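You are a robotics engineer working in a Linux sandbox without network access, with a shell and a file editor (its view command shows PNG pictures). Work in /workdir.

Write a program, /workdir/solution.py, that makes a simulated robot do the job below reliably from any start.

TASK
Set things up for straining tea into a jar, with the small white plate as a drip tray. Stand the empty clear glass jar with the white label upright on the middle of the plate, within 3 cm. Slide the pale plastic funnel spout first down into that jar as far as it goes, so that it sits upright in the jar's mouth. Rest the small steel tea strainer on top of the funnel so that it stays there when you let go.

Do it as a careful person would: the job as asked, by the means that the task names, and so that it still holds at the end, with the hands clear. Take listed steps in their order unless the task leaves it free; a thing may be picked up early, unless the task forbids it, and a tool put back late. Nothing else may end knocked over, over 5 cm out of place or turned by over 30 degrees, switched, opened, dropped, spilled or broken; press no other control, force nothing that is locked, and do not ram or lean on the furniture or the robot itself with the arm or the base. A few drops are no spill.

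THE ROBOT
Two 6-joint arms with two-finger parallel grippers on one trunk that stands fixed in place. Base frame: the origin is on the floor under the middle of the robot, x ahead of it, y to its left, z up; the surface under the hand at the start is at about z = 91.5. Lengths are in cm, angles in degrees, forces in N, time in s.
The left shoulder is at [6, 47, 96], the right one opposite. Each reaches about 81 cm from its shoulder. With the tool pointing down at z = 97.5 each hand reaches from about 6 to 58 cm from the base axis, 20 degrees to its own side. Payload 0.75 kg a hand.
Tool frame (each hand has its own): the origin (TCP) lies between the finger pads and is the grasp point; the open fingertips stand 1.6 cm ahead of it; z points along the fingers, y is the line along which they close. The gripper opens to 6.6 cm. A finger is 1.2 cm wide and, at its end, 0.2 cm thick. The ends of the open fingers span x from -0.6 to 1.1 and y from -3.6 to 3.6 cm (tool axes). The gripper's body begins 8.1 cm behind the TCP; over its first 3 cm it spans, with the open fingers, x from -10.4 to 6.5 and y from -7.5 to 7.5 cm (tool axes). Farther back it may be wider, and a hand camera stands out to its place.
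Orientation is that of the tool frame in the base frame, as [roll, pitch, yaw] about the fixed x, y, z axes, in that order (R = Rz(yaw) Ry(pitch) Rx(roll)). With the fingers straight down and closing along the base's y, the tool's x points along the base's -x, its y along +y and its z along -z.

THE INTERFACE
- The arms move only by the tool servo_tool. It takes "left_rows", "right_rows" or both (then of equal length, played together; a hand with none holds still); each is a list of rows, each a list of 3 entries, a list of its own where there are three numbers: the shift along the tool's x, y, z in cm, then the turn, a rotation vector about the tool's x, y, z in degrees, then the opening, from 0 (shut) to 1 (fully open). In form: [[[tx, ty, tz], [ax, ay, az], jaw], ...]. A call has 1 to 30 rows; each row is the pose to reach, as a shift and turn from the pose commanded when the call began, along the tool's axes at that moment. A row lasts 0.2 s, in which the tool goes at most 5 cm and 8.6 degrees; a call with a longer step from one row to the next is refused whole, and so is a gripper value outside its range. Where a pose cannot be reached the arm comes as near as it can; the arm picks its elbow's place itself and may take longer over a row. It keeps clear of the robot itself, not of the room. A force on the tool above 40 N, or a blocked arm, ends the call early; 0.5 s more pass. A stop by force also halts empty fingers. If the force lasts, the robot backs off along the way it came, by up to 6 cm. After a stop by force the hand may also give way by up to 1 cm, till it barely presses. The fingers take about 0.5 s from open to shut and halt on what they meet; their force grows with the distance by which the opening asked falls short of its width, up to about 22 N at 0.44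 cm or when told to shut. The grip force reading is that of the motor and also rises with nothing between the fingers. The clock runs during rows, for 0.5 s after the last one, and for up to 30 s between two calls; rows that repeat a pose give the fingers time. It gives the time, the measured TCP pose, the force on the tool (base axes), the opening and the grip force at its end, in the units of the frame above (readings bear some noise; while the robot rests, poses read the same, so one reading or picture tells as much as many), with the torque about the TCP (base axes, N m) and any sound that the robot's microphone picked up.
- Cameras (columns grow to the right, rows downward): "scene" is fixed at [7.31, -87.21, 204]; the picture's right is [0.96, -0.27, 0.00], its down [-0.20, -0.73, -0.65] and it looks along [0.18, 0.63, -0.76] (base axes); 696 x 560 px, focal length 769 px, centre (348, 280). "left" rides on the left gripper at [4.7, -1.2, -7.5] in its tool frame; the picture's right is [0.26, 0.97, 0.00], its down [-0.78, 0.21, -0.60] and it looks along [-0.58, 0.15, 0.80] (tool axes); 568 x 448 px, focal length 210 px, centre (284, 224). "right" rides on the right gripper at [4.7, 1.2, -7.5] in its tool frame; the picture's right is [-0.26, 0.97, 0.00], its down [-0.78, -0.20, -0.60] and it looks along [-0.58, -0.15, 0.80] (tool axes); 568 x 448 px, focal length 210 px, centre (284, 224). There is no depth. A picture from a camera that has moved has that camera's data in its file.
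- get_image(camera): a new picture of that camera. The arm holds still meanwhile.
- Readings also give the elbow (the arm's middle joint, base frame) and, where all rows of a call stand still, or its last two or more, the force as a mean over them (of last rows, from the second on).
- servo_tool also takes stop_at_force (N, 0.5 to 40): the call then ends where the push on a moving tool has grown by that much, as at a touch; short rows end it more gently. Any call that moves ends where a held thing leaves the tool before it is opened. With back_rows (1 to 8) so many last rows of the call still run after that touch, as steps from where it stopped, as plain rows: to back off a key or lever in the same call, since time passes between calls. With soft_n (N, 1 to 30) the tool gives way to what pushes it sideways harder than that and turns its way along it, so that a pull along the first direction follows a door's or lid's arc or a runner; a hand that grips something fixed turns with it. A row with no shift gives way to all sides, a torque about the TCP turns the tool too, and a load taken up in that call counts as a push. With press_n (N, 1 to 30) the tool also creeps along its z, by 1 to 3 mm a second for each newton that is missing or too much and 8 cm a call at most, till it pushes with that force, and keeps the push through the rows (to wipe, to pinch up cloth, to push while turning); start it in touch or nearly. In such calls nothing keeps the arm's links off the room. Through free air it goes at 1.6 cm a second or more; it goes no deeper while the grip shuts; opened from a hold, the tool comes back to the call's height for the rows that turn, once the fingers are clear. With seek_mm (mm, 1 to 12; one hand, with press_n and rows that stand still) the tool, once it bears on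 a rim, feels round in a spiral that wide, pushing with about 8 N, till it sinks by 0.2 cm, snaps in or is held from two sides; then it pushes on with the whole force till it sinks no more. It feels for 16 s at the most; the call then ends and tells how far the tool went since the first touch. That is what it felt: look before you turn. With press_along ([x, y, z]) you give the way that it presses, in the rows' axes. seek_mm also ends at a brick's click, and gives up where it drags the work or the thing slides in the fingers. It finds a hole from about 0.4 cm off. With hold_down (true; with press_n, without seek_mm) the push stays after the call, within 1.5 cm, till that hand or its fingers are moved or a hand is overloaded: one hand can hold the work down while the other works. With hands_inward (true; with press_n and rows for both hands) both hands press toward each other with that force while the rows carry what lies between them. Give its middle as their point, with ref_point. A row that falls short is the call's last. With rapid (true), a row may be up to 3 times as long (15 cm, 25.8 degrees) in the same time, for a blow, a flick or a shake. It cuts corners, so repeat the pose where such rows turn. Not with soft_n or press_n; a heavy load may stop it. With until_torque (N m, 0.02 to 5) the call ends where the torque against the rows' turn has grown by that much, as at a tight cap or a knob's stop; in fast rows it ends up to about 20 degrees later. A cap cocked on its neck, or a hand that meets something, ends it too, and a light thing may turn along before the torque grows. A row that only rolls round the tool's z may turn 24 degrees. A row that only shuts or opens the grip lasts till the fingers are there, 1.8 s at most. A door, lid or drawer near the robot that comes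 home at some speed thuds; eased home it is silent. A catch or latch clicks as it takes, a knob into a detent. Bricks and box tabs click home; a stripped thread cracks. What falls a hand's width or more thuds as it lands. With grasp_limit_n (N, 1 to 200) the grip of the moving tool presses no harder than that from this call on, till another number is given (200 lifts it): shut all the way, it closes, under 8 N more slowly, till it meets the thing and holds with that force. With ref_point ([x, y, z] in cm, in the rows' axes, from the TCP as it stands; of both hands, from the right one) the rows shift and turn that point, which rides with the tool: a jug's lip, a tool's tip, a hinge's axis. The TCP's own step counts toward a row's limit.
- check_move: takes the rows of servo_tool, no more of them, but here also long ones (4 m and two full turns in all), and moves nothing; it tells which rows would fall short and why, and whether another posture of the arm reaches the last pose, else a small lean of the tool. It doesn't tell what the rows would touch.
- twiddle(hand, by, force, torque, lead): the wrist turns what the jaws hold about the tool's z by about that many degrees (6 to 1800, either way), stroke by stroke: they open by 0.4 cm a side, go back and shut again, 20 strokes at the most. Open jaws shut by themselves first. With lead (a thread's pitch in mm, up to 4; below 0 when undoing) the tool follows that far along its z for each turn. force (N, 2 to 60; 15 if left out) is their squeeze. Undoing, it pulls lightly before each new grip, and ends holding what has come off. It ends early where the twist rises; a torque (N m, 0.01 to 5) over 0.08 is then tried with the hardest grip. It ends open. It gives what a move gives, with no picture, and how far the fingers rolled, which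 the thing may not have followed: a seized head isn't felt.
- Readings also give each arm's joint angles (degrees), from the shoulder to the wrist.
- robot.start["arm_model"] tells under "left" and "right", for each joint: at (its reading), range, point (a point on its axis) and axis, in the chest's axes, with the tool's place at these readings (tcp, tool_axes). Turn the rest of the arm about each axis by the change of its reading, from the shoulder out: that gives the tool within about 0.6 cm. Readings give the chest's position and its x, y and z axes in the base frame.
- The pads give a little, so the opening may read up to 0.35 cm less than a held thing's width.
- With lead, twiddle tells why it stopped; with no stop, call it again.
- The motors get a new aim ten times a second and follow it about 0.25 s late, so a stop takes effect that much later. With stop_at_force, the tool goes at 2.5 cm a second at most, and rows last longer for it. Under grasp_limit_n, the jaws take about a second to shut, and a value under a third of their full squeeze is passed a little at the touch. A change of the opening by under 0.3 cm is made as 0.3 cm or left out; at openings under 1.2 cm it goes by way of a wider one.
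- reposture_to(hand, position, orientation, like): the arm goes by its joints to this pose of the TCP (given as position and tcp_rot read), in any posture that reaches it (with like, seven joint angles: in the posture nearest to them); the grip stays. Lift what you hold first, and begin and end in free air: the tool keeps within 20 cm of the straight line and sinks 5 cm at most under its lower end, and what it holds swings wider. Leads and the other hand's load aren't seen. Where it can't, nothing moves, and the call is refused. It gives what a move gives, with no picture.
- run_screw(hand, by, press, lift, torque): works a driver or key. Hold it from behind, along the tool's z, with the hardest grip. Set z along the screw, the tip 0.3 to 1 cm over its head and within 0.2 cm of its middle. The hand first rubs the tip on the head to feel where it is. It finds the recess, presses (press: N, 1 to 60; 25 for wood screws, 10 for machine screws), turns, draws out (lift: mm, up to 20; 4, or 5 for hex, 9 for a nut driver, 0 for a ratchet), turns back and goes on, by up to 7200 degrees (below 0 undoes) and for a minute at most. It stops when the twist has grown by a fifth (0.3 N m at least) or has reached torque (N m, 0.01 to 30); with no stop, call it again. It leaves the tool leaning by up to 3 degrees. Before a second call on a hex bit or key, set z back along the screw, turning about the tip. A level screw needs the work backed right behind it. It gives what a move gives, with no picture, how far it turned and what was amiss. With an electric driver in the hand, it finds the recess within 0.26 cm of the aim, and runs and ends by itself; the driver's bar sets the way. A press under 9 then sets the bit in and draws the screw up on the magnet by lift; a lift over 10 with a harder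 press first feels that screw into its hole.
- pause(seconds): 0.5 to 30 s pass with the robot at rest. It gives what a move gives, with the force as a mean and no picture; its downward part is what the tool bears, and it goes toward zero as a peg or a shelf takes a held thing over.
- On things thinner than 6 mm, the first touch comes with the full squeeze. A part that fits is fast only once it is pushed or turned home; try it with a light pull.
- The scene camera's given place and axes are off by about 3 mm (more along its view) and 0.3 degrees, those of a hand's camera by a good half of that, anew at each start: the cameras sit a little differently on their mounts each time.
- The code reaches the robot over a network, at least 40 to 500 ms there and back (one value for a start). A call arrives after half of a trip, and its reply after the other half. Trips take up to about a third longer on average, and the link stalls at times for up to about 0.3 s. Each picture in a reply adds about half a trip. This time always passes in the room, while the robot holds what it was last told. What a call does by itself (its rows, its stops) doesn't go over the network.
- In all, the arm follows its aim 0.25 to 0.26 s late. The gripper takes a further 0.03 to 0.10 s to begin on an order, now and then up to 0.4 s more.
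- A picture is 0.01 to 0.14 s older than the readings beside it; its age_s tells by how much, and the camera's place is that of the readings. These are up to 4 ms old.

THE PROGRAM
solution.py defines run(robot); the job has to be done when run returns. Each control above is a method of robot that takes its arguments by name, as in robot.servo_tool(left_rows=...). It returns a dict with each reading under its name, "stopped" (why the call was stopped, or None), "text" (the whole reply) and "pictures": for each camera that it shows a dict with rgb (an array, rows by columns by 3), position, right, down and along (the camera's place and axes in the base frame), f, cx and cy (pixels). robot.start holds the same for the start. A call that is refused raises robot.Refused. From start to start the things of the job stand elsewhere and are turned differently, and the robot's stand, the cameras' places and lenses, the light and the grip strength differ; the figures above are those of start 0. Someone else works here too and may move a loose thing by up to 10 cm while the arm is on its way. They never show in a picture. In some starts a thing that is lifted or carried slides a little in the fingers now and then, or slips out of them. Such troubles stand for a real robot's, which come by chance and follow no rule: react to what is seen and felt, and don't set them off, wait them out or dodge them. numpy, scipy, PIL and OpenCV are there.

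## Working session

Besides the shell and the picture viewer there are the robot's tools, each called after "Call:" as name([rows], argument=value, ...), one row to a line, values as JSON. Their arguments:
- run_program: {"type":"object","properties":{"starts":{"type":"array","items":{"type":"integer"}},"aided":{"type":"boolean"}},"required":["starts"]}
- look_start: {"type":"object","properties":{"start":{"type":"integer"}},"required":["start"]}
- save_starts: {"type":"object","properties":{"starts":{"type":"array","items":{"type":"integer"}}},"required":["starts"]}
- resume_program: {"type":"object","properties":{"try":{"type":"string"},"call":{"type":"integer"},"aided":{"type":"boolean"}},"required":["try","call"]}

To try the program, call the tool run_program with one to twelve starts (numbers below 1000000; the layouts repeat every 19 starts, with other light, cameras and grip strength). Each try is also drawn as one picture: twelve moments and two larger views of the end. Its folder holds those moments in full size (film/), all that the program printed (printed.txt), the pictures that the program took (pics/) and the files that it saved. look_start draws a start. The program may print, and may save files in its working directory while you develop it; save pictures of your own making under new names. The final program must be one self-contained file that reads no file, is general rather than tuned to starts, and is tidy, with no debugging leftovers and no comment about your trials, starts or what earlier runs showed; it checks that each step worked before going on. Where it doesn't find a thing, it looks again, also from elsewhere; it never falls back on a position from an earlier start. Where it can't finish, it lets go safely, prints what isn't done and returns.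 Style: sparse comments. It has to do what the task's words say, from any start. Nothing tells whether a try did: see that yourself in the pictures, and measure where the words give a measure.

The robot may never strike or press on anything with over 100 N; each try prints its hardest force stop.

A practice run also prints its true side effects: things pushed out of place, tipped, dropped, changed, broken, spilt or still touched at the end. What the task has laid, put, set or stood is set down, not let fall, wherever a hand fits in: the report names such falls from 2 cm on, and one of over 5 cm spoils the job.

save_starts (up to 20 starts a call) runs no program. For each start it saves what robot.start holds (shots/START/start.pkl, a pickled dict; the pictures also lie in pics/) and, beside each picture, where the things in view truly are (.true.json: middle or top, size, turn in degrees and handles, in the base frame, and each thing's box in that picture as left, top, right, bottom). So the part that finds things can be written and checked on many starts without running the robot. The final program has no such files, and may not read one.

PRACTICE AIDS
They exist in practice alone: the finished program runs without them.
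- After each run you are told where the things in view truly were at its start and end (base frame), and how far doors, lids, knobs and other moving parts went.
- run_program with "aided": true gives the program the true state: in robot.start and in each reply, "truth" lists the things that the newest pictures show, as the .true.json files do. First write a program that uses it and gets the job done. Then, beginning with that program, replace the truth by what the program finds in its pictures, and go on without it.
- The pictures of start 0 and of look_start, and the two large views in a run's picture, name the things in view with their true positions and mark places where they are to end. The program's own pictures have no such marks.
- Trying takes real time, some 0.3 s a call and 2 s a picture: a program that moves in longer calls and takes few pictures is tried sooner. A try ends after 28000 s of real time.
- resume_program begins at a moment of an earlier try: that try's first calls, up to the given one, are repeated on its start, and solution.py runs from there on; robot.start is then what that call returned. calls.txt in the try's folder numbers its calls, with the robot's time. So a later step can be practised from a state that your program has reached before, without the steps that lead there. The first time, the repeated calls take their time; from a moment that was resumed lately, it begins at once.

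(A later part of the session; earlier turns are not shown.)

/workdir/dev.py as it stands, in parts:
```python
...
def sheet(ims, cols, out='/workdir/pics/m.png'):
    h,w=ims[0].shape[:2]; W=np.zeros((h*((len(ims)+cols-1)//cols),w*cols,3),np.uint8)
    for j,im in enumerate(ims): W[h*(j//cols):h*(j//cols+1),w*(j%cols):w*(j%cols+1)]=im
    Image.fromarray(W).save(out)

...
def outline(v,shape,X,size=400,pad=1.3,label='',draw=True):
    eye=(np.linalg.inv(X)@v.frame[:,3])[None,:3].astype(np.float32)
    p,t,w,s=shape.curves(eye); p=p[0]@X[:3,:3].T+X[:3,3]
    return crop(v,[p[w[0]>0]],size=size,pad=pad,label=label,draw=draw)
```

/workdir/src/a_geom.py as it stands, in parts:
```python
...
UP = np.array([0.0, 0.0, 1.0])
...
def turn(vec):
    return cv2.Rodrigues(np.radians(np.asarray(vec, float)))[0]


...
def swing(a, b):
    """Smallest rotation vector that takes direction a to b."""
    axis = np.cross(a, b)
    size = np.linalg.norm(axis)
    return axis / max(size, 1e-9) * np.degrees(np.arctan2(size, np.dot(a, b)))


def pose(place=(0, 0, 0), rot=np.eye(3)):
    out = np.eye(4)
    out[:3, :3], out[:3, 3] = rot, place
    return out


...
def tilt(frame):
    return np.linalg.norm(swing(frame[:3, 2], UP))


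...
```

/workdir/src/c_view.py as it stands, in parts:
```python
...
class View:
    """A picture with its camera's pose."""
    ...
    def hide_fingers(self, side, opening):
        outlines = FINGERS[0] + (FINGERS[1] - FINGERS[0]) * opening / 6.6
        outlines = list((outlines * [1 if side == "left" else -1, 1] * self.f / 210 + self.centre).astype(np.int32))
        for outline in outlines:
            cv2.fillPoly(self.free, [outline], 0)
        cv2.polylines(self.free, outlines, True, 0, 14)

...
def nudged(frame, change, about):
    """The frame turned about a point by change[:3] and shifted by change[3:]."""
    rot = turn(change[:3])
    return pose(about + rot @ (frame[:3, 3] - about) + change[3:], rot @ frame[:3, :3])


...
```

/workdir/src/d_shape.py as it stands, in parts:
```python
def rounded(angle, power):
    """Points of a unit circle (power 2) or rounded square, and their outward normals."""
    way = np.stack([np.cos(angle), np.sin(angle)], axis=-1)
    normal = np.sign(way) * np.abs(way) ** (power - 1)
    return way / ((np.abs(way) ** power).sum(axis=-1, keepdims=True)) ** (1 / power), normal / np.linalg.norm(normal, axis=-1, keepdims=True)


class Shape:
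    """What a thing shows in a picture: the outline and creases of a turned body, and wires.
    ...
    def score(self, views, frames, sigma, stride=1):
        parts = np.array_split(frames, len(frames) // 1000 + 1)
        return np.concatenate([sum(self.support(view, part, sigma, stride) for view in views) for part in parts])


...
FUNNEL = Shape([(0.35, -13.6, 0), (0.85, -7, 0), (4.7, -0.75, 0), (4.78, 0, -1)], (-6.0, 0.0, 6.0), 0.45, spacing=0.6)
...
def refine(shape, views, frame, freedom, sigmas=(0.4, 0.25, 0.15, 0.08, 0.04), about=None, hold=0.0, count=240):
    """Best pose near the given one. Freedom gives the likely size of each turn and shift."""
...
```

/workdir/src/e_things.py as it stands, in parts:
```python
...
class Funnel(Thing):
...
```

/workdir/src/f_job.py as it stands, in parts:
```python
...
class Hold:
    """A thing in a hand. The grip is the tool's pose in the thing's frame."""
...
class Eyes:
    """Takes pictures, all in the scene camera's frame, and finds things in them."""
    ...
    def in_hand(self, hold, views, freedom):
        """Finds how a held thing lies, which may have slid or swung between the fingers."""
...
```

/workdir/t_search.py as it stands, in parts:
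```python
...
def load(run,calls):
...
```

```bash
cd /workdir; for f in runs/01[3-7]*/log.txt; do echo $f; grep -E "PLAN funnel|in_hand .* funnel" $f | cut -c1-170 | sed -e 's/ in_hand True//' -e 's/funnel \[[^]]*\] yaw [-0-9]*//' | head -6; done 2>&1 | head -230
```

```text
runs/013_start12/log.txt
runs/013_start13/log.txt
PLAN funnel right [-4.28 -1.56 -0.45] z [ 0.26  0.29 -0.92] 1s
runs/013_start14/log.txt
PLAN funnel right [-4.55 -0.   -0.45] z [ 0.33  0.15 -0.93] 1s
runs/013_start3/log.txt
runs/013_start4/log.txt
runs/013_start5/log.txt
PLAN funnel right [-3.49 -2.92 -0.45] z [ 0.14  0.36 -0.92] 0s
runs/013_start6/log.txt
PLAN funnel right [-4.55 -0.   -0.45] z [ 0.33  0.15 -0.93] 1s
runs/013_start7/log.txt
runs/013_start8/log.txt
PLAN funnel right [-4.55 -0.   -0.45] z [ 0.35  0.19 -0.92] 1s
runs/013_start9/log.txt
PLAN funnel right [-4.28 -1.56 -0.45] z [ 0.26  0.28 -0.92] 1s
runs/014_start10/log.txt
PLAN funnel right [-4.55 -0.   -0.45] z [ 0.35  0.16 -0.92] 1s
  0.61 [0.61] 0.6  up [ 0. -2.] ask 2 | d [0.52 0.23 0.16] yaw -91.0 tilt 1
  0.65 [0.65] 0.65  up [-3. -4.] ask 5 | d [0.58 0.19 0.21] yaw -87.0 tilt 3
  1.97 [0.65 0.52 0.8 ] 1.97  up [-3. -4.] ask 5 | d [0.63 0.26 0.14] yaw -87.0 tilt 3
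  0.58 [0.58] 0.58  up [1. 2.] ask 2 | d [0.7  0.3  0.18] yaw -58.0 tilt 3
  1.34 [0.84 0.5 ] 1.34  up [-0.  3.] ask 3 | d [0.7  0.46 0.  ] yaw -58.0 tilt 3
runs/014_start12/log.txt
PLAN funnel right [-4.55 -0.   -0.45] z [ 0.35  0.13 -0.93] 1s
  0.63 [0.63] 0.63  up [ 4. -2.] ask 5 | d [ 0.28 -0.87  0.29] yaw -91.0 tilt 5
  0.66 [0.66] 0.67  up [-5. -8.] ask 10 | d [ 0.57 -0.97  0.2 ] yaw -90.0 tilt 9
  1.29 [0.62 0.68] 1.3  up [-5. -7.] ask 9 | d [ 0.11 -0.54 -0.06] yaw -90.0 tilt 9
  0.7 [0.7] 0.7  up [ 3. -4.] ask 5 | d [ 0.24 -1.01  0.3 ] yaw -90.0 tilt 4
  1.43 [0.35 0.62 0.46] 1.44  up [ 4. -2.] ask 4 | d [ 0.28 -0.84 -0.13] yaw -90.0 tilt 4
runs/014_start15/log.txt
PLAN funnel right [-4.28 -1.56 -0.45] z [ 0.25  0.28 -0.93] 1s
  0.55 [0.55] 0.55  up [ 2. -4.] ask 5 | d [-0.07 -0.25  0.16] yaw -97.0 tilt 4
  0.68 [0.68] 0.67  up [-6. -8.] ask 10 | d [ 0.04 -0.29  0.18] yaw -97.0 tilt 9
  1.76 [0.62 0.85 0.3 ] 1.75  up [-6. -6.] ask 9 | d [ 0.08 -0.37 -0.  ] yaw -97.0 tilt 9
  0.65 [0.65] 0.65  up [-0. -2.] ask 2 | d [ 0.21 -0.2   0.05] yaw -96.0 tilt 1
  1.39 [0.94 0.44] 1.39  up [-1.  1.] ask 1 | d [-0.02 -0.13 -0.03] yaw -96.0 tilt 1
runs/014_start3/log.txt
PLAN funnel right [-4.28 -1.56 -0.45] z [ 0.17  0.45 -0.88] 1s
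  0.61 [0.61] 0.61  up [-1. -3.] ask 3 | d [-0.47 -0.03 -0.11] yaw -95.0 tilt 2
  0.69 [0.69] 0.69  up [-6. -9.] ask 11 | d [-0.34 -0.14 -0.15] yaw -93.0 tilt 9
  1.46 [0.69 0.77 0.  ] 1.44  up [-5. -9.] ask 10 | d [-0.29 -0.19 -0.25] yaw -93.0 tilt 9
  0.69 [0.69] 0.7  up [-1.  0.] ask 1 | d [-0.27 -0.25 -0.21] yaw -93.0 tilt 2
  1.0 [1. 0.] 1.01  up [-2.  3.] ask 4 | d [-0.37  0.01 -0.07] yaw -93.0 tilt 2
runs/014_start4/log.txt
PLAN funnel right [-4.28 -1.56 -0.45] z [ 0.25  0.29 -0.92] 0s
  0.53 [0.53] 0.54  up [ 3. -5.] ask 5 | d [ 0.07 -0.39  0.13] yaw -100.0 tilt 5
  0.6 [0.6] 0.61  up [ -5. -10.] ask 11 | d [ 0.29 -0.13  0.  ] yaw -98.0 tilt 9
  1.65 [0.57 0.69 0.39] 1.63  up [-4. -9.] ask 10 | d [ 0.15 -0.28 -0.02] yaw -98.0 tilt 9
  0.57 [0.57] 0.57  up [0. 1.] ask 2 | d [ 0.03 -0.23  0.21] yaw -98.0 tilt 2
  1.34 [0.93 0.42] 1.34  up [-1.  3.] ask 3 | d [ 0.04 -0.18 -0.02] yaw -98.0 tilt 2
runs/014_start7/log.txt
PLAN funnel right [-3.49 -2.92 -0.45] z [ 0.02  0.47 -0.88] 1s
  0.47 [0.47] 0.47  up [-0. -2.] ask 2 | d [-0.06 -0.19  0.11] yaw -91.0 tilt 3
  0.65 [0.65] 0.66  up [ -6. -11.] ask 12 | d [ 0.12 -0.2   0.11] yaw -104.0 tilt 11
  1.36 [0.58 0.73 0.05] 1.36  up [-5. -9.] ask 11 | d [ 0.1  -0.35 -0.11] yaw -103.0 tilt 11
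  0.7 [0.7] 0.7  up [-0. -1.] ask 1 | d [ 0.11 -0.24  0.39] yaw -105.0 tilt 0
  1.03 [1.01 0.01] 1.03  up [-1.  2.] ask 2 | d [-0.18 -0.2  -0.17] yaw -105.0 tilt 0
runs/015_start16/log.txt
runs/015_start17/log.txt
PLAN funnel right [-4.28 -1.56 -0.45] z [ 0.18  0.44 -0.88] 0s
  0.6 [0.6] 0.6  up [ 2. -1.] ask 2 | d [0.41 0.11 0.26] yaw -93.0 tilt 1
  0.67 [0.67] 0.67  up [-8. -9.] ask 12 | d [0.45 0.23 0.25] yaw -89.0 tilt 11
  1.51 [0.63 0.76 0.12] 1.52  up [-7. -8.] ask 11 | d [0.57 0.27 0.13] yaw -89.0 tilt 11
  0.68 [0.68] 0.68  up [ 2. -0.] ask 2 | d [0.53 0.26 0.26] yaw -92.0 tilt 1
  0.95 [0.85 0.1 ] 0.95  up [-0.  2.] ask 2 | d [0.46 0.54 0.19] yaw -92.0 tilt 1
runs/015_start18/log.txt
PLAN funnel right [-4.55 -0.   -0.45] z [ 0.33  0.18 -0.93] 0s
  0.6 [0.6] 0.6  up [ 2. -3.] ask 4 | d [-0.24 -0.23  0.1 ] yaw -91.0 tilt 3
  0.68 [0.68] 0.68  up [-6. -7.] ask 10 | d [-0.12 -0.42  0.03] yaw -88.0 tilt 8
  2.15 [0.56 0.9  0.7 ] 2.17  up [-6. -6.] ask 8 | d [-0.16 -0.37 -0.02] yaw -88.0 tilt 8
  0.66 [0.66] 0.65  up [-0. -1.] ask 1 | d [-0.23 -0.47  0.11] yaw -91.0 tilt 0
  1.84 [0.52 0.72 0.61] 1.84  up [ 0. -0.] ask 0 | d [-0.21 -0.39 -0.  ] yaw -91.0 tilt 0
runs/015_start20/log.txt
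PLAN funnel right [-4.28 -1.56 -0.45] z [ 0.18  0.45 -0.88] 1s
PLAN funnel right [-3.49 -2.92 -0.45] z [ 0.03  0.49 -0.87] 1s
  0.47 [0.47] 0.44  up [-0. -2.] ask 2 | d [ 0.09 -0.52  0.73] yaw -92.0 tilt 1
  0.64 [0.64] 0.64  up [-6. -8.] ask 10 | d [ 0.06 -0.27  0.15] yaw -101.0 tilt 9
  1.41 [0.55 0.86 0.  ] 1.43  up [-6. -7.] ask 9 | d [ 0.1  -0.18  0.11] yaw -101.0 tilt 9
  0.7 [0.7] 0.71  up [ 0. -2.] ask 2 | d [ 0.27 -0.16  0.29] yaw -101.0 tilt 1
runs/015_start21/log.txt
PLAN funnel right [-4.55 -0.   -0.45] z [ 0.34  0.15 -0.93] 1s
  0.6 [0.6] 0.6  up [ 0. -3.] ask 3 | d [-0.53 -0.85 -0.02] yaw -91.0 tilt 2
  0.68 [0.68] 0.67  up [-4. -8.] ask 9 | d [-0.36 -1.1  -0.24] yaw -88.0 tilt 8
  1.81 [0.61 0.63 0.57] 1.82  up [-4. -7.] ask 8 | d [-0.6  -1.22 -0.21] yaw -88.0 tilt 8
  0.66 [0.66] 0.66  up [-0. -1.] ask 1 | d [-0.5  -1.18 -0.01] yaw -88.0 tilt 0
  1.37 [0.8  0.58] 1.36  up [-0.  1.] ask 1 | d [-0.71 -1.04 -0.03] yaw -88.0 tilt 0
runs/015_start29/log.txt
PLAN funnel right [-4.55 -0.   -0.45] z [ 0.36  0.16 -0.92] 1s
  0.61 [0.61] 0.61  up [-3. -2.] ask 4 | d [-0.3  -0.53 -0.03] yaw -90.0 tilt 3
  0.66 [0.66] 0.66  up [-0.  0.] ask 1 | d [-0.43 -0.6  -0.  ] yaw -63.0 tilt 2
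  1.93 [0.55 0.95 0.43] 1.92  up [0. 2.] ask 2 | d [-0.28 -0.53 -0.03] yaw -63.0 tilt 2
  0.62 [0.62] 0.62  up [-0. -1.] ask 1 | d [-0.25 -0.58  0.06] yaw -61.0 tilt 1
  0.99 [0.81 0.18] 1.0  up [-2.  2.] ask 2 | d [-0.29 -0.41  0.01] yaw -61.0 tilt 1
runs/016_start22/log.txt
PLAN funnel right [-3.49 -2.92 -0.45] z [ 0.01  0.47 -0.88] 1s
  0.48 [0.48] 0.48  up [0. 0.] ask 0 | d [ 0.44 -0.48 -0.01] yaw -89.0 tilt 1
  0.71 [0.71] 0.71  up [-7. -9.] ask 12 | d [ 0.26 -0.37 -0.14] yaw -103.0 tilt 11
  2.0 [0.68 1.02 0.3 ] 1.99  up [-7. -8.] ask 11 | d [ 0.36 -0.47 -0.14] yaw -103.0 tilt 11
  0.68 [0.68] 0.68  up [ 0. -1.] ask 1 | d [ 0.22 -0.62  0.13] yaw -98.0 tilt 1
  1.32 [0.98 0.33] 1.32  up [-0.  0.] ask 1 | d [ 0.37 -0.59 -0.07] yaw -98.0 tilt 1
runs/016_start23/log.txt
PLAN funnel right [-4.28 -1.56 -0.45] z [ 0.25  0.28 -0.93] 0s
  0.5 [0.5] 0.51  up [ 4. -8.] ask 9 | d [ 0.28  0.02 -0.03] yaw -101.0 tilt 7
  0.44 [0.44] 0.44  up [ -3. -11.] ask 12 | d [ 0.62  0.4  -0.17] yaw -80.0 tilt 11
  1.9 [0.52 0.69 0.69] 1.9  up [ -6. -10.] ask 12 | d [ 0.06 -0.46 -0.12] yaw -80.0 tilt 11
  0.57 [0.57] 0.58  up [ 3. -3.] ask 4 | d [ 0.21  0.88 -0.27] yaw -66.0 tilt 3
  1.64 [0.92 0.72] 1.65  up [-2.  3.] ask 4 | d [-0.12 -0.02  0.16] yaw -66.0 tilt 3
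runs/016_start24/log.txt
PLAN funnel right [-3.49 -2.92 -0.45] z [ 0.15  0.36 -0.92] 0s
  0.43 [0.43] 0.23  up [-2. -2.] ask 3 | d [ 1.03 -0.05  0.38] yaw -90.0 tilt 3
  0.42 [0.42] 0.42  up [-5. -6.] ask 7 | d [0.96 0.35 0.25] yaw -87.0 tilt 8
  1.59 [0.4  1.03 0.17] 1.59  up [-5. -6.] ask 8 | d [1.02 0.37 0.19] yaw -87.0 tilt 8
  0.49 [0.49] 0.49  up [ 1. -0.] ask 1 | d [1.08 0.26 0.06] yaw -85.0 tilt 2
  1.15 [0.95 0.2 ] 1.16  up [ 0. -1.] ask 1 | d [1.23 0.19 0.04] yaw -85.0 tilt 2
runs/016_start25/log.txt
PLAN funnel right [-4.55 -0.   -0.45] z [ 0.33  0.16 -0.93] 0s
  0.64 [0.64] 0.64  up [ 1. -2.] ask 2 | d [-0.23 -0.38  0.05] yaw -90.0 tilt 2
  0.68 [0.68] 0.68  up [-0.  1.] ask 1 | d [-0.4  -0.22 -0.09] yaw -74.0 tilt 3
  2.49 [0.64 0.97 0.87] 2.49  up [0. 2.] ask 2 | d [-0.38 -0.35 -0.01] yaw -74.0 tilt 3
  0.68 [0.68] 0.68  up [-0.  0.] ask 0 | d [-0.43 -0.36 -0.03] yaw -75.0 tilt 1
  1.53 [0.77 0.76] 1.54  up [-1.  2.] ask 3 | d [-0.25 -0.41 -0.08] yaw -75.0 tilt 1
runs/016_start26/log.txt
PLAN funnel right [-4.55 -0.   -0.45] z [ 0.29  0.51 -0.81] 1s
  0.66 [0.66] 0.66  up [-2. -3.] ask 4 | d [ 0.12 -0.25 -0.03] yaw -91.0 tilt 2
  0.74 [0.74] 0.74  up [-5. -7.] ask 9 | d [-0.07 -0.28 -0.04] yaw -76.0 tilt 7
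  1.67 [0.71 0.92 0.04] 1.67  up [-4. -6.] ask 7 | d [-0.13 -0.29  0.01] yaw -76.0 tilt 7
  0.8 [0.8] 0.8  up [-1. -1.] ask 1 | d [-0.21 -0.54  0.25] yaw -78.0 tilt 1
  1.51 [0.74 0.71 0.06] 1.5  up [-0. -1.] ask 1 | d [-0.03 -0.4   0.13] yaw -78.0 tilt 0
runs/016_start27/log.txt
PLAN funnel right [-4.55 -0.   -0.45] z [ 0.32  0.18 -0.93] 1s
  0.43 [0.43] 0.43  up [-5. -1.] ask 5 | d [-0.67  1.1  -0.41] yaw -90.0 tilt 3
  0.64 [0.64] 0.64  up [-3. -8.] ask 9 | d [-0.56  1.06 -0.47] yaw -77.0 tilt 7
  1.9 [0.55 0.63 0.71] 1.89  up [-2. -7.] ask 8 | d [-0.59  0.93 -0.31] yaw -77.0 tilt 7
  0.61 [0.61] 0.59  up [-1. -1.] ask 1 | d [-0.6   1.04 -0.36] yaw -75.0 tilt 0
  1.28 [0.9  0.39] 1.3  up [-1.  1.] ask 1 | d [-0.62  0.98 -0.1 ] yaw -75.0 tilt 0
runs/016_start35/log.txt
PLAN funnel right [-4.28 -1.56 -0.45] z [ 0.25  0.29 -0.92] 1s
  0.54 [0.54] 0.46  up [-5. -4.] ask 7 | d [-0.21  0.06  0.22] yaw -105.0 tilt 8
  0.57 [0.57] 0.58  up [-4. -8.] ask 10 | d [-0.21  0.12  0.15] yaw -84.0 tilt 11
  0.95 [0.59 0.36] 0.95  up [ -5. -10.] ask 12 | d [-0.02  0.34  0.1 ] yaw -84.0 tilt 11
  0.68 [0.68] 0.7  up [1. 2.] ask 3 | d [ 0.07  0.54 -0.08] yaw -85.0 tilt 3
  1.13 [0.82 0.31] 1.13  up [-1.  3.] ask 3 | d [-0.14  0.42 -0.03] yaw -85.0 tilt 3
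runs/017_start1000/log.txt
PLAN funnel right [-4.55 -0.   -0.45] z [ 0.34  0.17 -0.93] 1s
  0.65 [0.65] 0.65  up [ 2. -2.] ask 3 | d [-0.87 -0.24  0.13] yaw -92.0 tilt 3
  0.68 [0.68] 0.68  up [-5. -8.] ask 9 | d [-0.78 -0.3   0.1 ] yaw -89.0 tilt 8
  1.94 [0.6  0.87 0.47] 1.93  up [-4. -6.] ask 7 | d [-0.83 -0.27 -0.01] yaw -89.0 tilt 8
  0.7 [0.7] 0.69  up [ 0. -1.] ask 1 | d [-0.92 -0.4   0.31] yaw -88.0 tilt 1
  1.83 [0.62 0.67 0.54] 1.82  up [ 0. -1.] ask 1 | d [-0.84 -0.33  0.04] yaw -88.0 tilt 1
runs/017_start1001/log.txt
PLAN funnel right [-4.28 -1.56 -0.45] z [ 0.27  0.29 -0.92] 0s
  0.51 [0.51] 0.47  up [-2. -5.] ask 6 | d [1.17 0.66 0.17] yaw -100.0 tilt 8
  0.27 [0.27] 0.3  up [-10.  -5.] ask 11 | d [ 1.8  -0.06 -0.18] yaw -79.0 tilt 15
  0.93 [0.86 0.08] 0.92  up [-15.  -1.] ask 15 | d [1.74 0.24 0.32] yaw -79.0 tilt 15
  0.29 [0.29] 0.2  up [ 2. -2.] ask 3 | d [ 1.3  -0.55 -0.54] yaw -98.0 tilt 15
  1.11 [0.93 0.17] 1.11  up [  3. -13.] ask 13 | d [1.13 0.99 0.15] yaw -98.0 tilt 15
runs/017_start2400/log.txt
PLAN funnel right [-4.55 -0.   -0.45] z [ 0.35  0.15 -0.93] 0s
  0.63 [0.63] 0.63  up [ 4. -1.] ask 4 | d [ 0.71 -1.56  0.41] yaw -90.0 tilt 4
  0.7 [0.7] 0.7  up [-0.  1.] ask 1 | d [ 0.44 -1.2   0.31] yaw -86.0 tilt 2
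  2.22 [0.6  0.83 0.79] 2.23  up [1. 3.] ask 3 | d [ 0.54 -1.11  0.14] yaw -86.0 tilt 2
  0.7 [0.7] 0.7  up [-1. -1.] ask 2 | d [ 0.32 -1.35  0.25] yaw -89.0 tilt 1
  1.79 [0.64 0.65 0.5 ] 1.79  up [-1. -0.] ask 1 | d [ 0.49 -1.24  0.02] yaw -89.0 tilt 1
runs/017_start2601/log.txt
PLAN funnel right [-4.28 -1.56 -0.45] z [ 0.19  0.45 -0.87] 1s
  0.65 [0.65] 0.64  up [ 1. -0.] ask 1 | d [0.6  0.52 0.29] yaw -91.0 tilt 0
  0.69 [0.69] 0.69  up [ -8. -10.] ask 13 | d [0.54 0.46 0.08] yaw -84.0 tilt 12
  1.65 [0.64 0.77 0.24] 1.65  up [-8. -9.] ask 12 | d [0.57 0.55 0.08] yaw -84.0 tilt 12
  0.77 [0.77] 0.77  up [-0. -2.] ask 2 | d [0.57 0.59 0.03] yaw -89.0 tilt 1
  1.12 [0.88 0.23] 1.12  up [-2.  2.] ask 3 | d [ 0.7   0.48 -0.01] yaw -89.0 tilt 1
runs/017_start3303/log.txt
PLAN funnel right [-3.49 -2.92 -0.45] z [ 0.15  0.36 -0.92] 1s
  0.49 [0.49] 0.49  up [ 2. -3.] ask 4 | d [0.44 0.06 0.15] yaw -88.0 tilt 3
PLAN funnel right [-0.79  4.48 -0.45] z [ 0.74  0.42 -0.53] 1s
  0.5 [0.5] 0.5  up [-34. -43.] ask 71 | d [-0.39  1.04  0.33] yaw 99.0 tilt 69
  0.36 [0.36] 0.34  up [-10.  -8.] ask 13 | d [ 0.89 -2.03 -0.15] yaw -137.0 tilt 23
  1.45 [-0.18  0.8   0.84] 1.57  up [ -9. -20.] ask 23 | d [0.37 0.25 0.16] yaw -137.0 tilt 23
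runs/017_start3604/log.txt
PLAN funnel right [-4.28 -1.56 -0.45] z [ 0.25  0.28 -0.93] 0s
  0.5 [0.5] 0.51  up [ 2. -5.] ask 6 | d [ 0.18 -0.34  0.03] yaw -97.0 tilt 5
PLAN funnel right [ 4.28 -1.56 -0.45] z [ 0.73  0.49 -0.47] 1s
PLAN funnel right [ 4.28 -1.56 -0.45] z [ 0.72  0.5  -0.48] 1s
PLAN funnel right [ 0.79  4.48 -0.45] z [ 0.91  0.   -0.41] 2s
  0.37 [0.37] 0.39  up [-52. -20.] ask 77 | d [ 0.06  1.96 -0.69] yaw -85.0 tilt 83
runs/017_start4605/log.txt
PLAN funnel right [-3.49 -2.92 -0.45] z [ 0.01  0.48 -0.88] 1s
  0.42 [0.42] 0.42  up [ 3. -3.] ask 4 | d [ 0.6  -0.61  0.2 ] yaw -88.0 tilt 4
  0.62 [0.62] 0.62  up [ -4. -11.] ask 11 | d [ 0.61 -0.6   0.14] yaw -98.0 tilt 10
  1.82 [0.58 0.75 0.49] 1.8  up [ -3. -11.] ask 11 | d [ 0.62 -0.47 -0.03] yaw -98.0 tilt 10
  0.67 [0.67] 0.67  up [0. 1.] ask 1 | d [ 0.71 -0.72  0.44] yaw -103.0 tilt 2
  1.64 [0.94 0.7 ] 1.64  up [-1.  2.] ask 2 | d [ 0.36 -0.17  0.06] yaw -103.0 tilt 2
```

```bash
cd /workdir; cat t_search.py; cat > t_own.py <<'E'
from t_search import *
def X_of(p,yaw,up):
    z=np.r_[np.radians(up),0]; z[2]=np.sqrt(1-z@z)
    return pose(p,turn(swing(UP,z))@turn(UP*yaw))
if __name__=='__main__':
    ims=[]
    for run,call,X in (('017_start1001',61,X_of([47.59,-18.05,116.53],-6,[-2,-5])),('017_start1001',69,X_of([42.47,-.52,108.25],-6,[2,-2])),('017_start1001',69,X_of([42.41,-.13,108.77],-5,[3,-13]))):
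        v=load('runs/'+run,[call])[0]
        print(FUNNEL.score([v],X[None],.1))
        ims.append(outline(v,FUNNEL,X,size=520,pad=1.2))
        Y,s=refine(FUNNEL,[v],X,(8,8,8,.6,.6,.6),hold=0.001); print(s,Y[:3,3],np.degrees(Y[:2,2]))
        ims.append(outline(v,FUNNEL,Y,size=520,pad=1.2))
    sheet(ims[::2]+ims[1::2],3)
E
python3 t_own.py
```

```text
import sys
from dev import *
g=lib('a_geom','b_arm','c_view','d_shape','e_things','f_job'); globals().update(g)
def load(run,calls):
    L=pickle.load(open(run+'/log.pkl','rb')); idx=[i for i,(n,k,r) in enumerate(L) if n!='start' and r['pictures']]
    P=[p for p in pics(run) if p[0]!='000']; m=dict(zip(idx,P))
    ref=grain(View(P[0][2]))[0]; out=[]
    for c in calls:
        n,cam,p,l,t=m[c]
        v=View(p,None if cam=='scene' else np.array(l[cam+'_position']))
        if cam!='scene':
            v.hide_fingers(cam,l[cam+'_opening']); v.agree=locate_camera(v,ref,np.array([3,3,3,.6,.6,.6]))
        v.truth=t; out.append(v)
    return out
if __name__=='__main__':
    run,name,x,y=sys.argv[1:5]; V=load(run,map(int,sys.argv[5:]))
    th={'jar':Jar,'funnel':Funnel,'strainer':Strainer}[name]()
    for k,(rest,headings) in enumerate(th.rests):
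        for f,s in peaks(th.shape,V,scatter(rest,headings,np.array([float(x),float(y)]),float(os.environ.get("REACH",16))),(7,7,10,.5,.5,.5)):
            print(k,f[:3,3],f[:3,2],round(bearing(f[:3,0])),'low %.1f'%(apply(f,th.shape.rings[:,:3])[:,2].min()-91),'%.2f'%s)
[0.16]
0.46222034 [ 47.45 -18.4  116.5 ] [-2.51 -5.7 ]
[-0.11]
0.27413428 [ 43.05   0.15 106.5 ] [-10.56   2.62]
[-0.18]
0.45360744 [ 43.67   0.06 106.8 ] [ -2.1  -23.33]
```

View /workdir/pics/m.png

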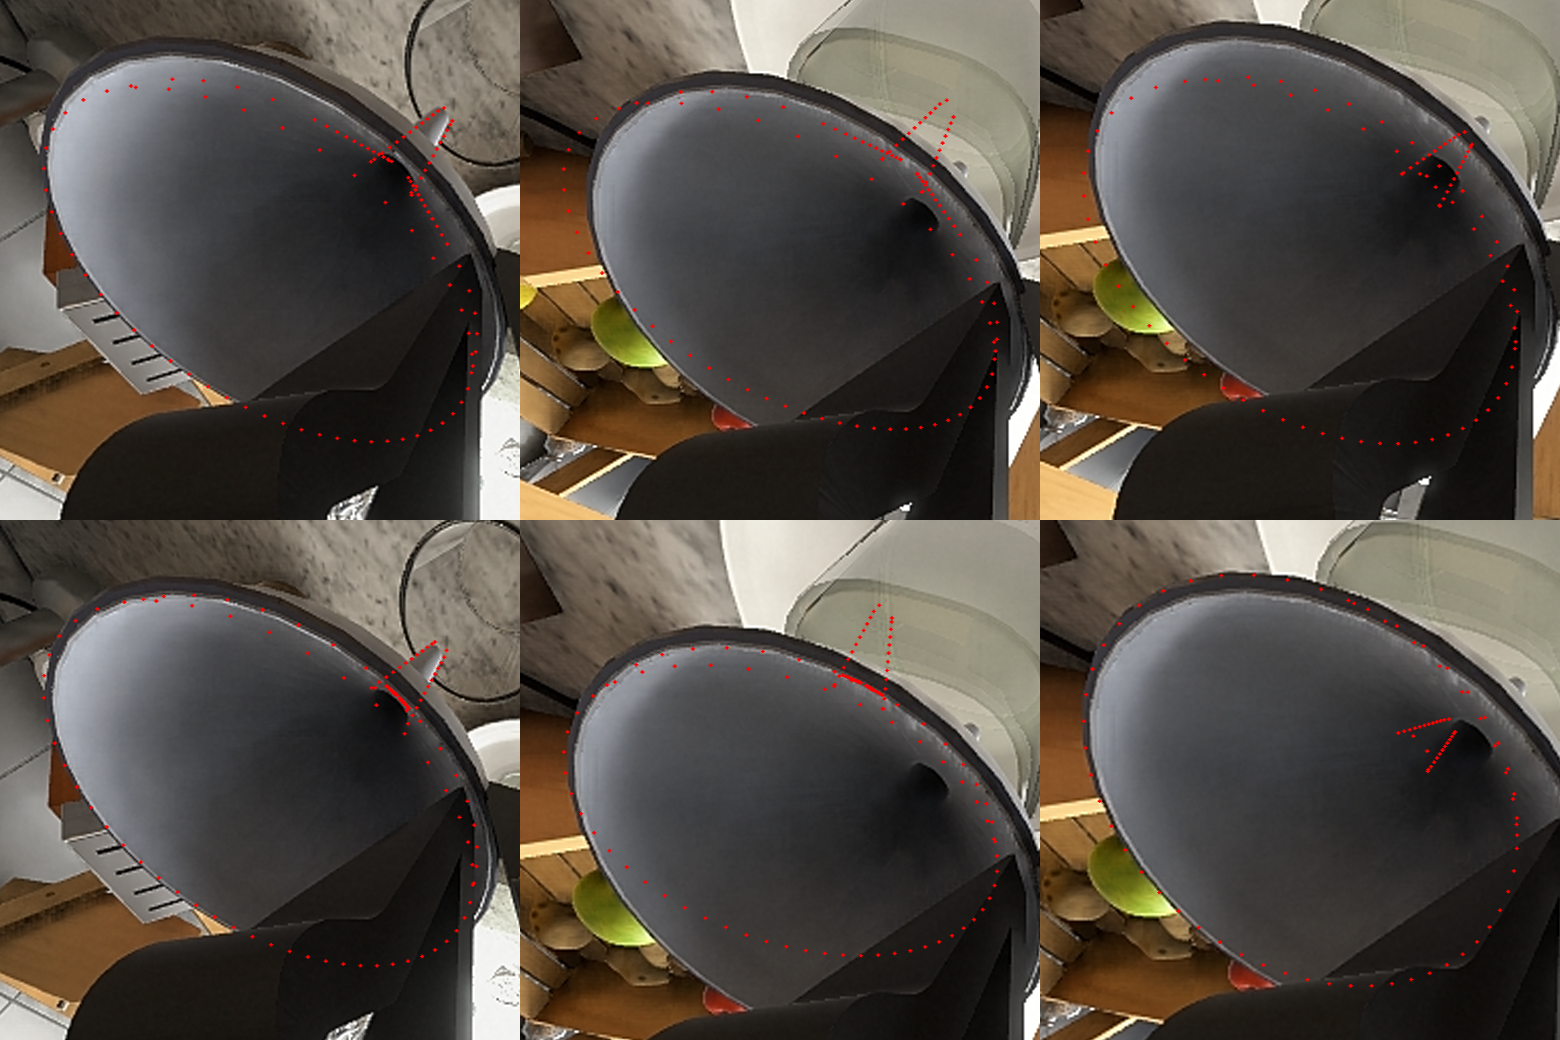

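```bash
cd /workdir; cat > t_fdata.py <<'E'
# collect funnel view sets (own / other / scene) with the logged pose and camera corrections
from t_own import *
import re
def num(s): return np.array([float(x) for x in s.split()])
out=[]
for run in sorted(glob.glob('runs/01[4-7]*')):
    if not os.path.exists(run+'/log.pkl'): continue
    L=pickle.load(open(run+'/log.pkl','rb')); idx=[i for i,(n,k,r) in enumerate(L) if n!='start' and r['pictures']]
    fs=[f for f in sorted(glob.glob(run+'/pics/*.png')) if not os.path.basename(f).startswith('000')]; m=dict(zip(idx,fs))
    last=[]; lines=open(run+'/log.txt').read().split('\n')
    for k,line in enumerate(lines):
        if (q:=re.match(r'  pic (\d+) (\w+) (\d+) \[(.*)\]',line)): last.append((int(q[1]),q[2],int(q[3]),num(q[4])))
        elif line.startswith('go'): last=[]
        elif (q:=re.match(r'  in_hand True .* funnel \[(.*?)\] yaw (\S+) up \[(.*?)\].*tilt (\d+)',line)) and not lines[k+1].startswith('  pic'):
            X=X_of(num(q[1]),float(q[2]),num(q[3])); V=[]
            calls=last+([(last[-1][0]+1,'scene',99,None)] if len(last)>1 else [])
            for c,cam,agree,err in calls:
                p=dict(L[c][2]['pictures'][cam]); rd=[r for n,a,r in L[:c] if cam+'_position' in r or cam=='scene']
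                V.append(dict(file=m[c],cam=cam,agree=agree,err=err,pic=p,piv=None if cam=='scene' else np.array(rd[-1][cam+'_position']),open=None if cam=='scene' else rd[-1][cam+'_opening'],rot=None if cam=='scene' else rd[-1][cam+'_tcp_rot']))
            t=[t for n,a,r in L[:calls[-1][0]+1] for t in r.get('truth',[]) if t['name']=='funnel' and 'centre' in t][-1]
            out.append(dict(run=run,X=X,views=V,truth=t))
pickle.dump(out,open('fdata.pkl','wb')); print(len(out),sum(len(o['views'])>1 for o in out)); print(out[0]['truth'])
E
python3 t_fdata.py
cat > t_fd.py <<'E'
from t_own import *
D=pickle.load(open('fdata.pkl','rb'))
def mk(d):
    p=dict(d['pic']); p['rgb']=np.array(Image.open(d['file']).convert('RGB'))
    if d['cam']=='scene': return View(p)
    v=View(p,d['piv'],d['err']); v.hide_fingers(d['cam'],d['open']); return v
if __name__=='__main__':
    ims=[]
    for o in [o for o in D if len(o['views'])>1][0:24:8]:
        for d in o['views'][:2]:
            ims.append(outline(mk(d),FUNNEL,o['X'],size=520,pad=1.2))
    sheet(ims[::2]+ims[1::2],3)
E
python3 t_fd.py
```

```text
81 52
{'name': 'funnel', 'centre': [46.1, -28.1, 109.2], 'size': [9.6, 9.1, 13.6], 'yaw': -91.0, 'tilt': 1, 'foot_top_z': [102.3, 116.1]}/workdir/t_own.py:3: RuntimeWarning: invalid value encountered in sqrt
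  z=np.r_[np.radians(up),0]; z[2]=np.sqrt(1-z@z)
```

View /workdir/pics/m.png

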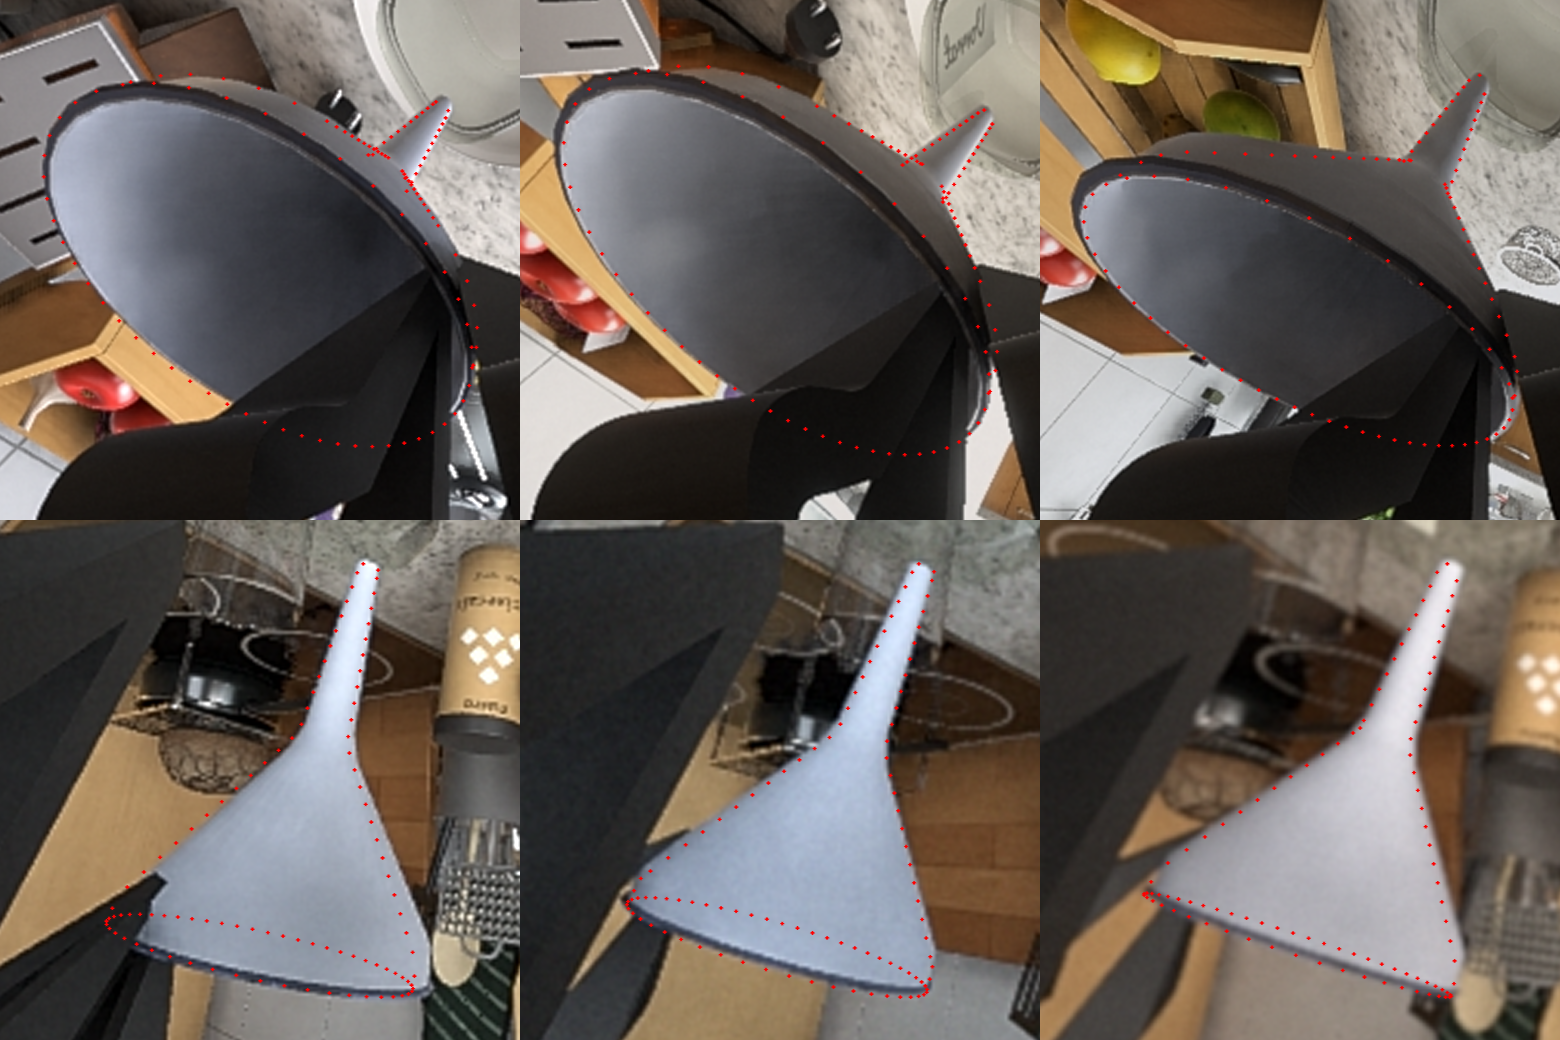

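```bash
cd /workdir; cat > t_fe.py <<'E'
from t_fd import *
import types
S=[o for o in D if len(o['views'])>1 and np.isfinite(o['X']).all()]
hard=lambda o: any(k in o['run'] for k in ('1001','3604','3303'))
S=[o for o in S if hard(o)]+[o for o in S if not hard(o)][::2]
for o in S:
    d=o['views'][0]; o['v']=mk(d); o['v'].log=o['v'].log.astype(np.float32)
    read=pose(d['piv'],Rotation.from_euler('xyz',d['rot'],degrees=True).as_matrix()); o['tool']=nudged(read,d['err'],read[:3,3])
def fit(shape,o,a):
    th=Funnel(); th.shape=shape; T=o['tool']
    th.pose=nudged(o['X'],np.r_[T[:3,1]*a+T[:3,0]*a*.3,0,0,0],T[:3,3]); arm=types.SimpleNamespace(tool=T)
    h=Hold(arm,th); Eyes.in_hand(None,h,[o['v']],(5,5,5,.3,.3,.3))
    return np.linalg.norm(swing(th.pose[:3,2],o['X'][:3,2])), shape.score([o['v']],th.pose[None],.1)[0], tilt(th.pose)-o['truth']['tilt']
def test(name,shape):
    R=np.array([[fit(shape,o,a) for a in (-12,12)] for o in S]); H=np.array([hard(o) for o in S])
    print(name,'hard',R[H,:,0].round(0).ravel(),'sc',R[H,:,1].mean().round(2),'| easy',np.percentile(R[~H,:,0],[50,90,100]).round(1),'sc',R[~H,:,1].mean().round(2),'tilt',R[~H,:,2].mean().round(1),R[~H,:,2].std().round(1),flush=True)
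class Occ(Shape):
    mouth=4.7
    def curves(self,eyes,stride=1):
        p,t,line,border=super().curves(eyes,stride)
        k=p[...,2]/np.minimum(p[...,2]-eyes[:,None,2],-1e-3)
        through=(np.linalg.norm(p[...,:2]+k[...,None]*(eyes[:,None,:2]-p[...,:2]),axis=2)<self.mouth)&(eyes[:,None,2]>0)&(p[...,2]<-0.1)
        inner=np.r_[self.rings[::stride,12]==-2,np.zeros(len(self.sides[::stride]),bool)]
        vis=np.float32(through==inner)
        return p,t,line*vis,border*vis
C=(-6.,0.,6.)
if __name__=='__main__':
    print([o['run'][-4:] for o in S if hard(o)])
    base=[(0.35,-13.6,0),(0.85,-7,0),(4.7,-0.75,0),(4.78,0,-1)]
    test('base',Shape(base,C,.45,spacing=.6))
    test('occ',Occ(base,C,.45,spacing=.6))
    band=[(0.35,-13.6,0),(0.85,-7,0),(4.55,-1,0),(4.78,-.35,.7),(4.7,0,-1)]
    test('band',Shape(band,C,.45,spacing=.6))
    test('band occ',Occ(band,C,.45,spacing=.6))
    hole=Occ(band,C,.45,spacing=.6,wires=[np.c_[.72*rounded(np.linspace(0,2*np.pi,9),2)[0],np.full(9,-7)]]); hole.rings[-8:,12]=-2
    test('hole',hole)
E
time python3 t_fe.py
```

```text
['1001', '1001', '3303', '3303', '3303', '3604', '3604', '3604']
base hard [ 6.  3.  7. 12.  8. 15.  8.  7.  7.  7.  6.  1.  9. 10.  6.  7.] sc 0.4 | easy [1.4 1.9 2.1] sc 0.65 tilt 0.9 1.1
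occ hard [33. 21.  5.  8.  5.  4. 21.  7.  7.  7.  3.  2.  9. 10.  7.  4.] sc 0.59 | easy [ 1.4  1.9 12.7] sc 0.64 tilt 1.1 2.0
band hard [ 7.  3.  8. 12.  9. 15.  8.  3.  7.  6.  1.  1.  9.  8.  6.  7.] sc 0.4 | easy [1.1 2.3 2.6] sc 0.59 tilt 0.4 1.1
band occ hard [19. 22.  5.  5.  3.  2. 21.  7.  6.  6.  1.  2.  8.  8.  7.  2.] sc 0.56 | easy [1.1 2.3 2.6] sc 0.59 tilt 0.4 1.1
hole hard [ 6.  4.  5. 12.  3.  2.  7.  3.  6.  6.  2.  2.  8.  8.  3.  2.] sc 0.45 | easy [1.2 2.2 2.6] sc 0.58 tilt 0.3 1.1
real	4m38.404s
user	4m36.925s
sys	0m0.622s
```

```bash
cd /workdir; python3 - <<'E'
import pickle,numpy as np
np.set_printoptions(precision=2,suppress=True,linewidth=200)
D=pickle.load(open('fdata.pkl','rb')); prev=None
for o in D:
    d=o['views'][0]
    if prev and prev[0]==o['run']: print(o['run'][-9:],d['agree'],d['err']-prev[1])
    prev=o['run'],d['err']
E
```

```text
4_start10 49 [ 0.38 -0.52 -0.2   0.14  0.07  0.05]
4_start10 10 [0. 0. 0. 0. 0. 0.]
4_start12 4 [0. 0. 0. 0. 0. 0.]
4_start12 17 [ 0.9   0.24  0.69 -0.16  0.01  0.11]
4_start15 23 [ 0.06  0.12  0.14  0.18 -0.11 -0.03]
4_start15 12 [0. 0. 0. 0. 0. 0.]
14_start3 66 [ 1.21 -0.05 -0.12  0.09 -0.02  0.14]
14_start3 6 [0. 0. 0. 0. 0. 0.]
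14_start4 44 [ 0.61  0.16  0.16 -0.15  0.32  0.04]
14_start4 9 [0. 0. 0. 0. 0. 0.]
14_start7 54 [ 0.48  1.17  1.05 -0.15  0.06  0.22]
14_start7 10 [0. 0. 0. 0. 0. 0.]
5_start17 86 [ 0.7  -0.59 -0.05  0.03  0.25  0.01]
5_start17 6 [0. 0. 0. 0. 0. 0.]
5_start18 41 [ 0.54  0.45  0.38 -0.18 -0.03  0.19]
5_start18 17 [ 0.14  0.25  0.18  0.02  0.03 -0.03]
5_start20 76 [ 0.61 -0.37  0.26  0.17  0.34 -0.24]
5_start20 8 [0. 0. 0. 0. 0. 0.]
5_start21 62 [ 0.78  0.88  0.71 -0.04 -0.07  0.08]
5_start21 15 [0. 0. 0. 0. 0. 0.]
5_start29 20 [ 0.02 -0.37 -0.45 -0.16 -0.03 -0.05]
5_start29 6 [0. 0. 0. 0. 0. 0.]
6_start22 71 [ 0.58 -0.9  -0.39 -0.29  0.16  0.22]
6_start22 7 [0. 0. 0. 0. 0. 0.]
6_start23 24 [ 1.08  0.28  0.36 -0.04  0.05 -0.17]
6_start23 7 [0. 0. 0. 0. 0. 0.]
6_start24 38 [-1.26 -0.48 -0.33  0.16  0.01 -0.1 ]
6_start24 12 [0. 0. 0. 0. 0. 0.]
6_start25 22 [-1.   -0.51 -0.18  0.02 -0.22  0.  ]
6_start25 10 [0. 0. 0. 0. 0. 0.]
6_start26 98 [ 0.52  0.41  0.02 -0.4   0.18  0.07]
6_start26 18 [-0.23  0.07 -0.35 -0.04 -0.2   0.18]
6_start27 26 [-0.38  1.46  0.11 -0.05 -0.06  0.14]
6_start27 14 [0. 0. 0. 0. 0. 0.]
6_start35 15 [0. 0. 0. 0. 0. 0.]
6_start35 8 [0. 0. 0. 0. 0. 0.]
start1000 50 [ 0.46  0.35  0.3  -0.1  -0.01  0.22]
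start1000 18 [ 0.17  0.2   0.09 -0.07  0.01  0.09]
start1001 13 [0. 0. 0. 0. 0. 0.]
start1001 9 [0. 0. 0. 0. 0. 0.]
start2400 45 [-1.23 -0.44 -0.67 -0.1  -0.08 -0.02]
start2400 19 [-0.02 -0.02 -0.59  0.04 -0.04 -0.05]
start2601 90 [ 1.17 -0.81  0.02 -0.26 -0.04 -0.14]
start2601 14 [0. 0. 0. 0. 0. 0.]
start3303 44 [-0.09 -0.55 -1.24  0.63 -0.36 -0.09]
start3303 17 [ 0.59  1.09  0.83 -0.28 -0.09  0.15]
start3303 11 [ 0.27 -1.14 -0.02 -0.46  0.5   0.66]
start3303 38 [ 0.18  0.48  0.87  0.52  0.03 -0.29]
start3303 28 [-1.57  0.78 -0.67  0.06 -0.14 -0.09]
start3303 15 [0. 0. 0. 0. 0. 0.]
start3604 32 [-1.72  0.93 -1.26  0.1  -0.96 -0.66]
start3604 57 [1.56 0.64 2.71 0.74 0.68 0.29]
start3604 70 [-0.38  1.03 -1.45 -0.16  0.34  0.6 ]
start3604 48 [-0.13 -0.51 -0.21 -0.52 -0.01 -0.19]
start4605 22 [ 0.67  1.11  1.28 -0.29  0.05  0.21]
start4605 5 [0. 0. 0. 0. 0. 0.]
```

```bash
cd /workdir; cat > t_fe2.py <<'E'
from t_fe import *
import t_fe
t_fe.S[:]=[o for o in S if hard(o)]+[o for o in S if not hard(o)][::3]
class Occ2(Shape):
    mouth=4.7
    def curves(self,eyes,stride=1):
        p,t,line,border=super().curves(eyes,stride)
        k=p[...,2]/np.minimum(p[...,2]-eyes[:,None,2],-1e-3)
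        through=(np.linalg.norm(p[...,:2]+k[...,None]*(eyes[:,None,:2]-p[...,:2]),axis=2)<self.mouth)&(eyes[:,None,2]>0)&(p[...,2]<-0.1)
        inner=np.r_[self.rings[::stride,12]==-2,np.zeros(len(self.sides[::stride]),bool)]
        p=np.where((through==inner)[...,None],p,eyes[:,None])
        return p,t,line,border
base=[(0.35,-13.6,0),(0.85,-7,0),(4.7,-0.75,0),(4.78,0,-1)]
band=[(0.35,-13.6,0),(0.85,-7,0),(4.55,-1,0),(4.78,-.35,.7),(4.7,0,-1)]
W=lambda r,z:[np.c_[r*rounded(np.linspace(0,2*np.pi,9),2)[0],np.full(9,z)]]
if sys.argv[1]=='a':
    test('occ2',Occ2(band,C,.45,spacing=.6))
    hole=Occ2(band,C,.45,spacing=.6,wires=W(.72,-7)); hole.rings[-8:,12]=-2
    test('occ2 hole',hole)
else:
    test('plain hole',Shape(band,C,.45,spacing=.6,wires=W(.72,-7)))
    test('plain hole base',Shape(base,C,.45,spacing=.6,wires=W(.72,-7)))
E
(python3 t_fe2.py a > /tmp/a.txt 2>&1 &) ; python3 t_fe2.py b; sleep 20; cat /tmp/a.txt
```

```text
plain hole hard [ 7.  5.  8. 11.  9. 15.  8.  7.  7.  7.  1.  1.  8.  8.  6.  6.] sc 0.37 | easy [1.1 2.1 2.5] sc 0.54 tilt 0.9 0.8
plain hole base hard [ 6.  5.  8. 11.  9. 15.  8.  7.  7.  7.  6.  1.  9.  9.  6.  7.] sc 0.36 | easy [1.2 1.7 1.8] sc 0.59 tilt 1.5 0.3
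occ2 hard [ 7.  3.  5.  6.  3. 15.  7.  7.  7.  6.  1.  2.  8.  7.  7.  2.] sc 0.43 | easy [1.  2.2 2.6] sc 0.6 tilt 0.8 0.8
occ2 hole hard [ 6.  4.  5. 11.  3. 15.  7.  7.  7.  5.  2.  3.  8.  8.  4.  6.] sc 0.36 | easy [1.2 2.2 2.5] sc 0.52 tilt 0.7 0.9
```

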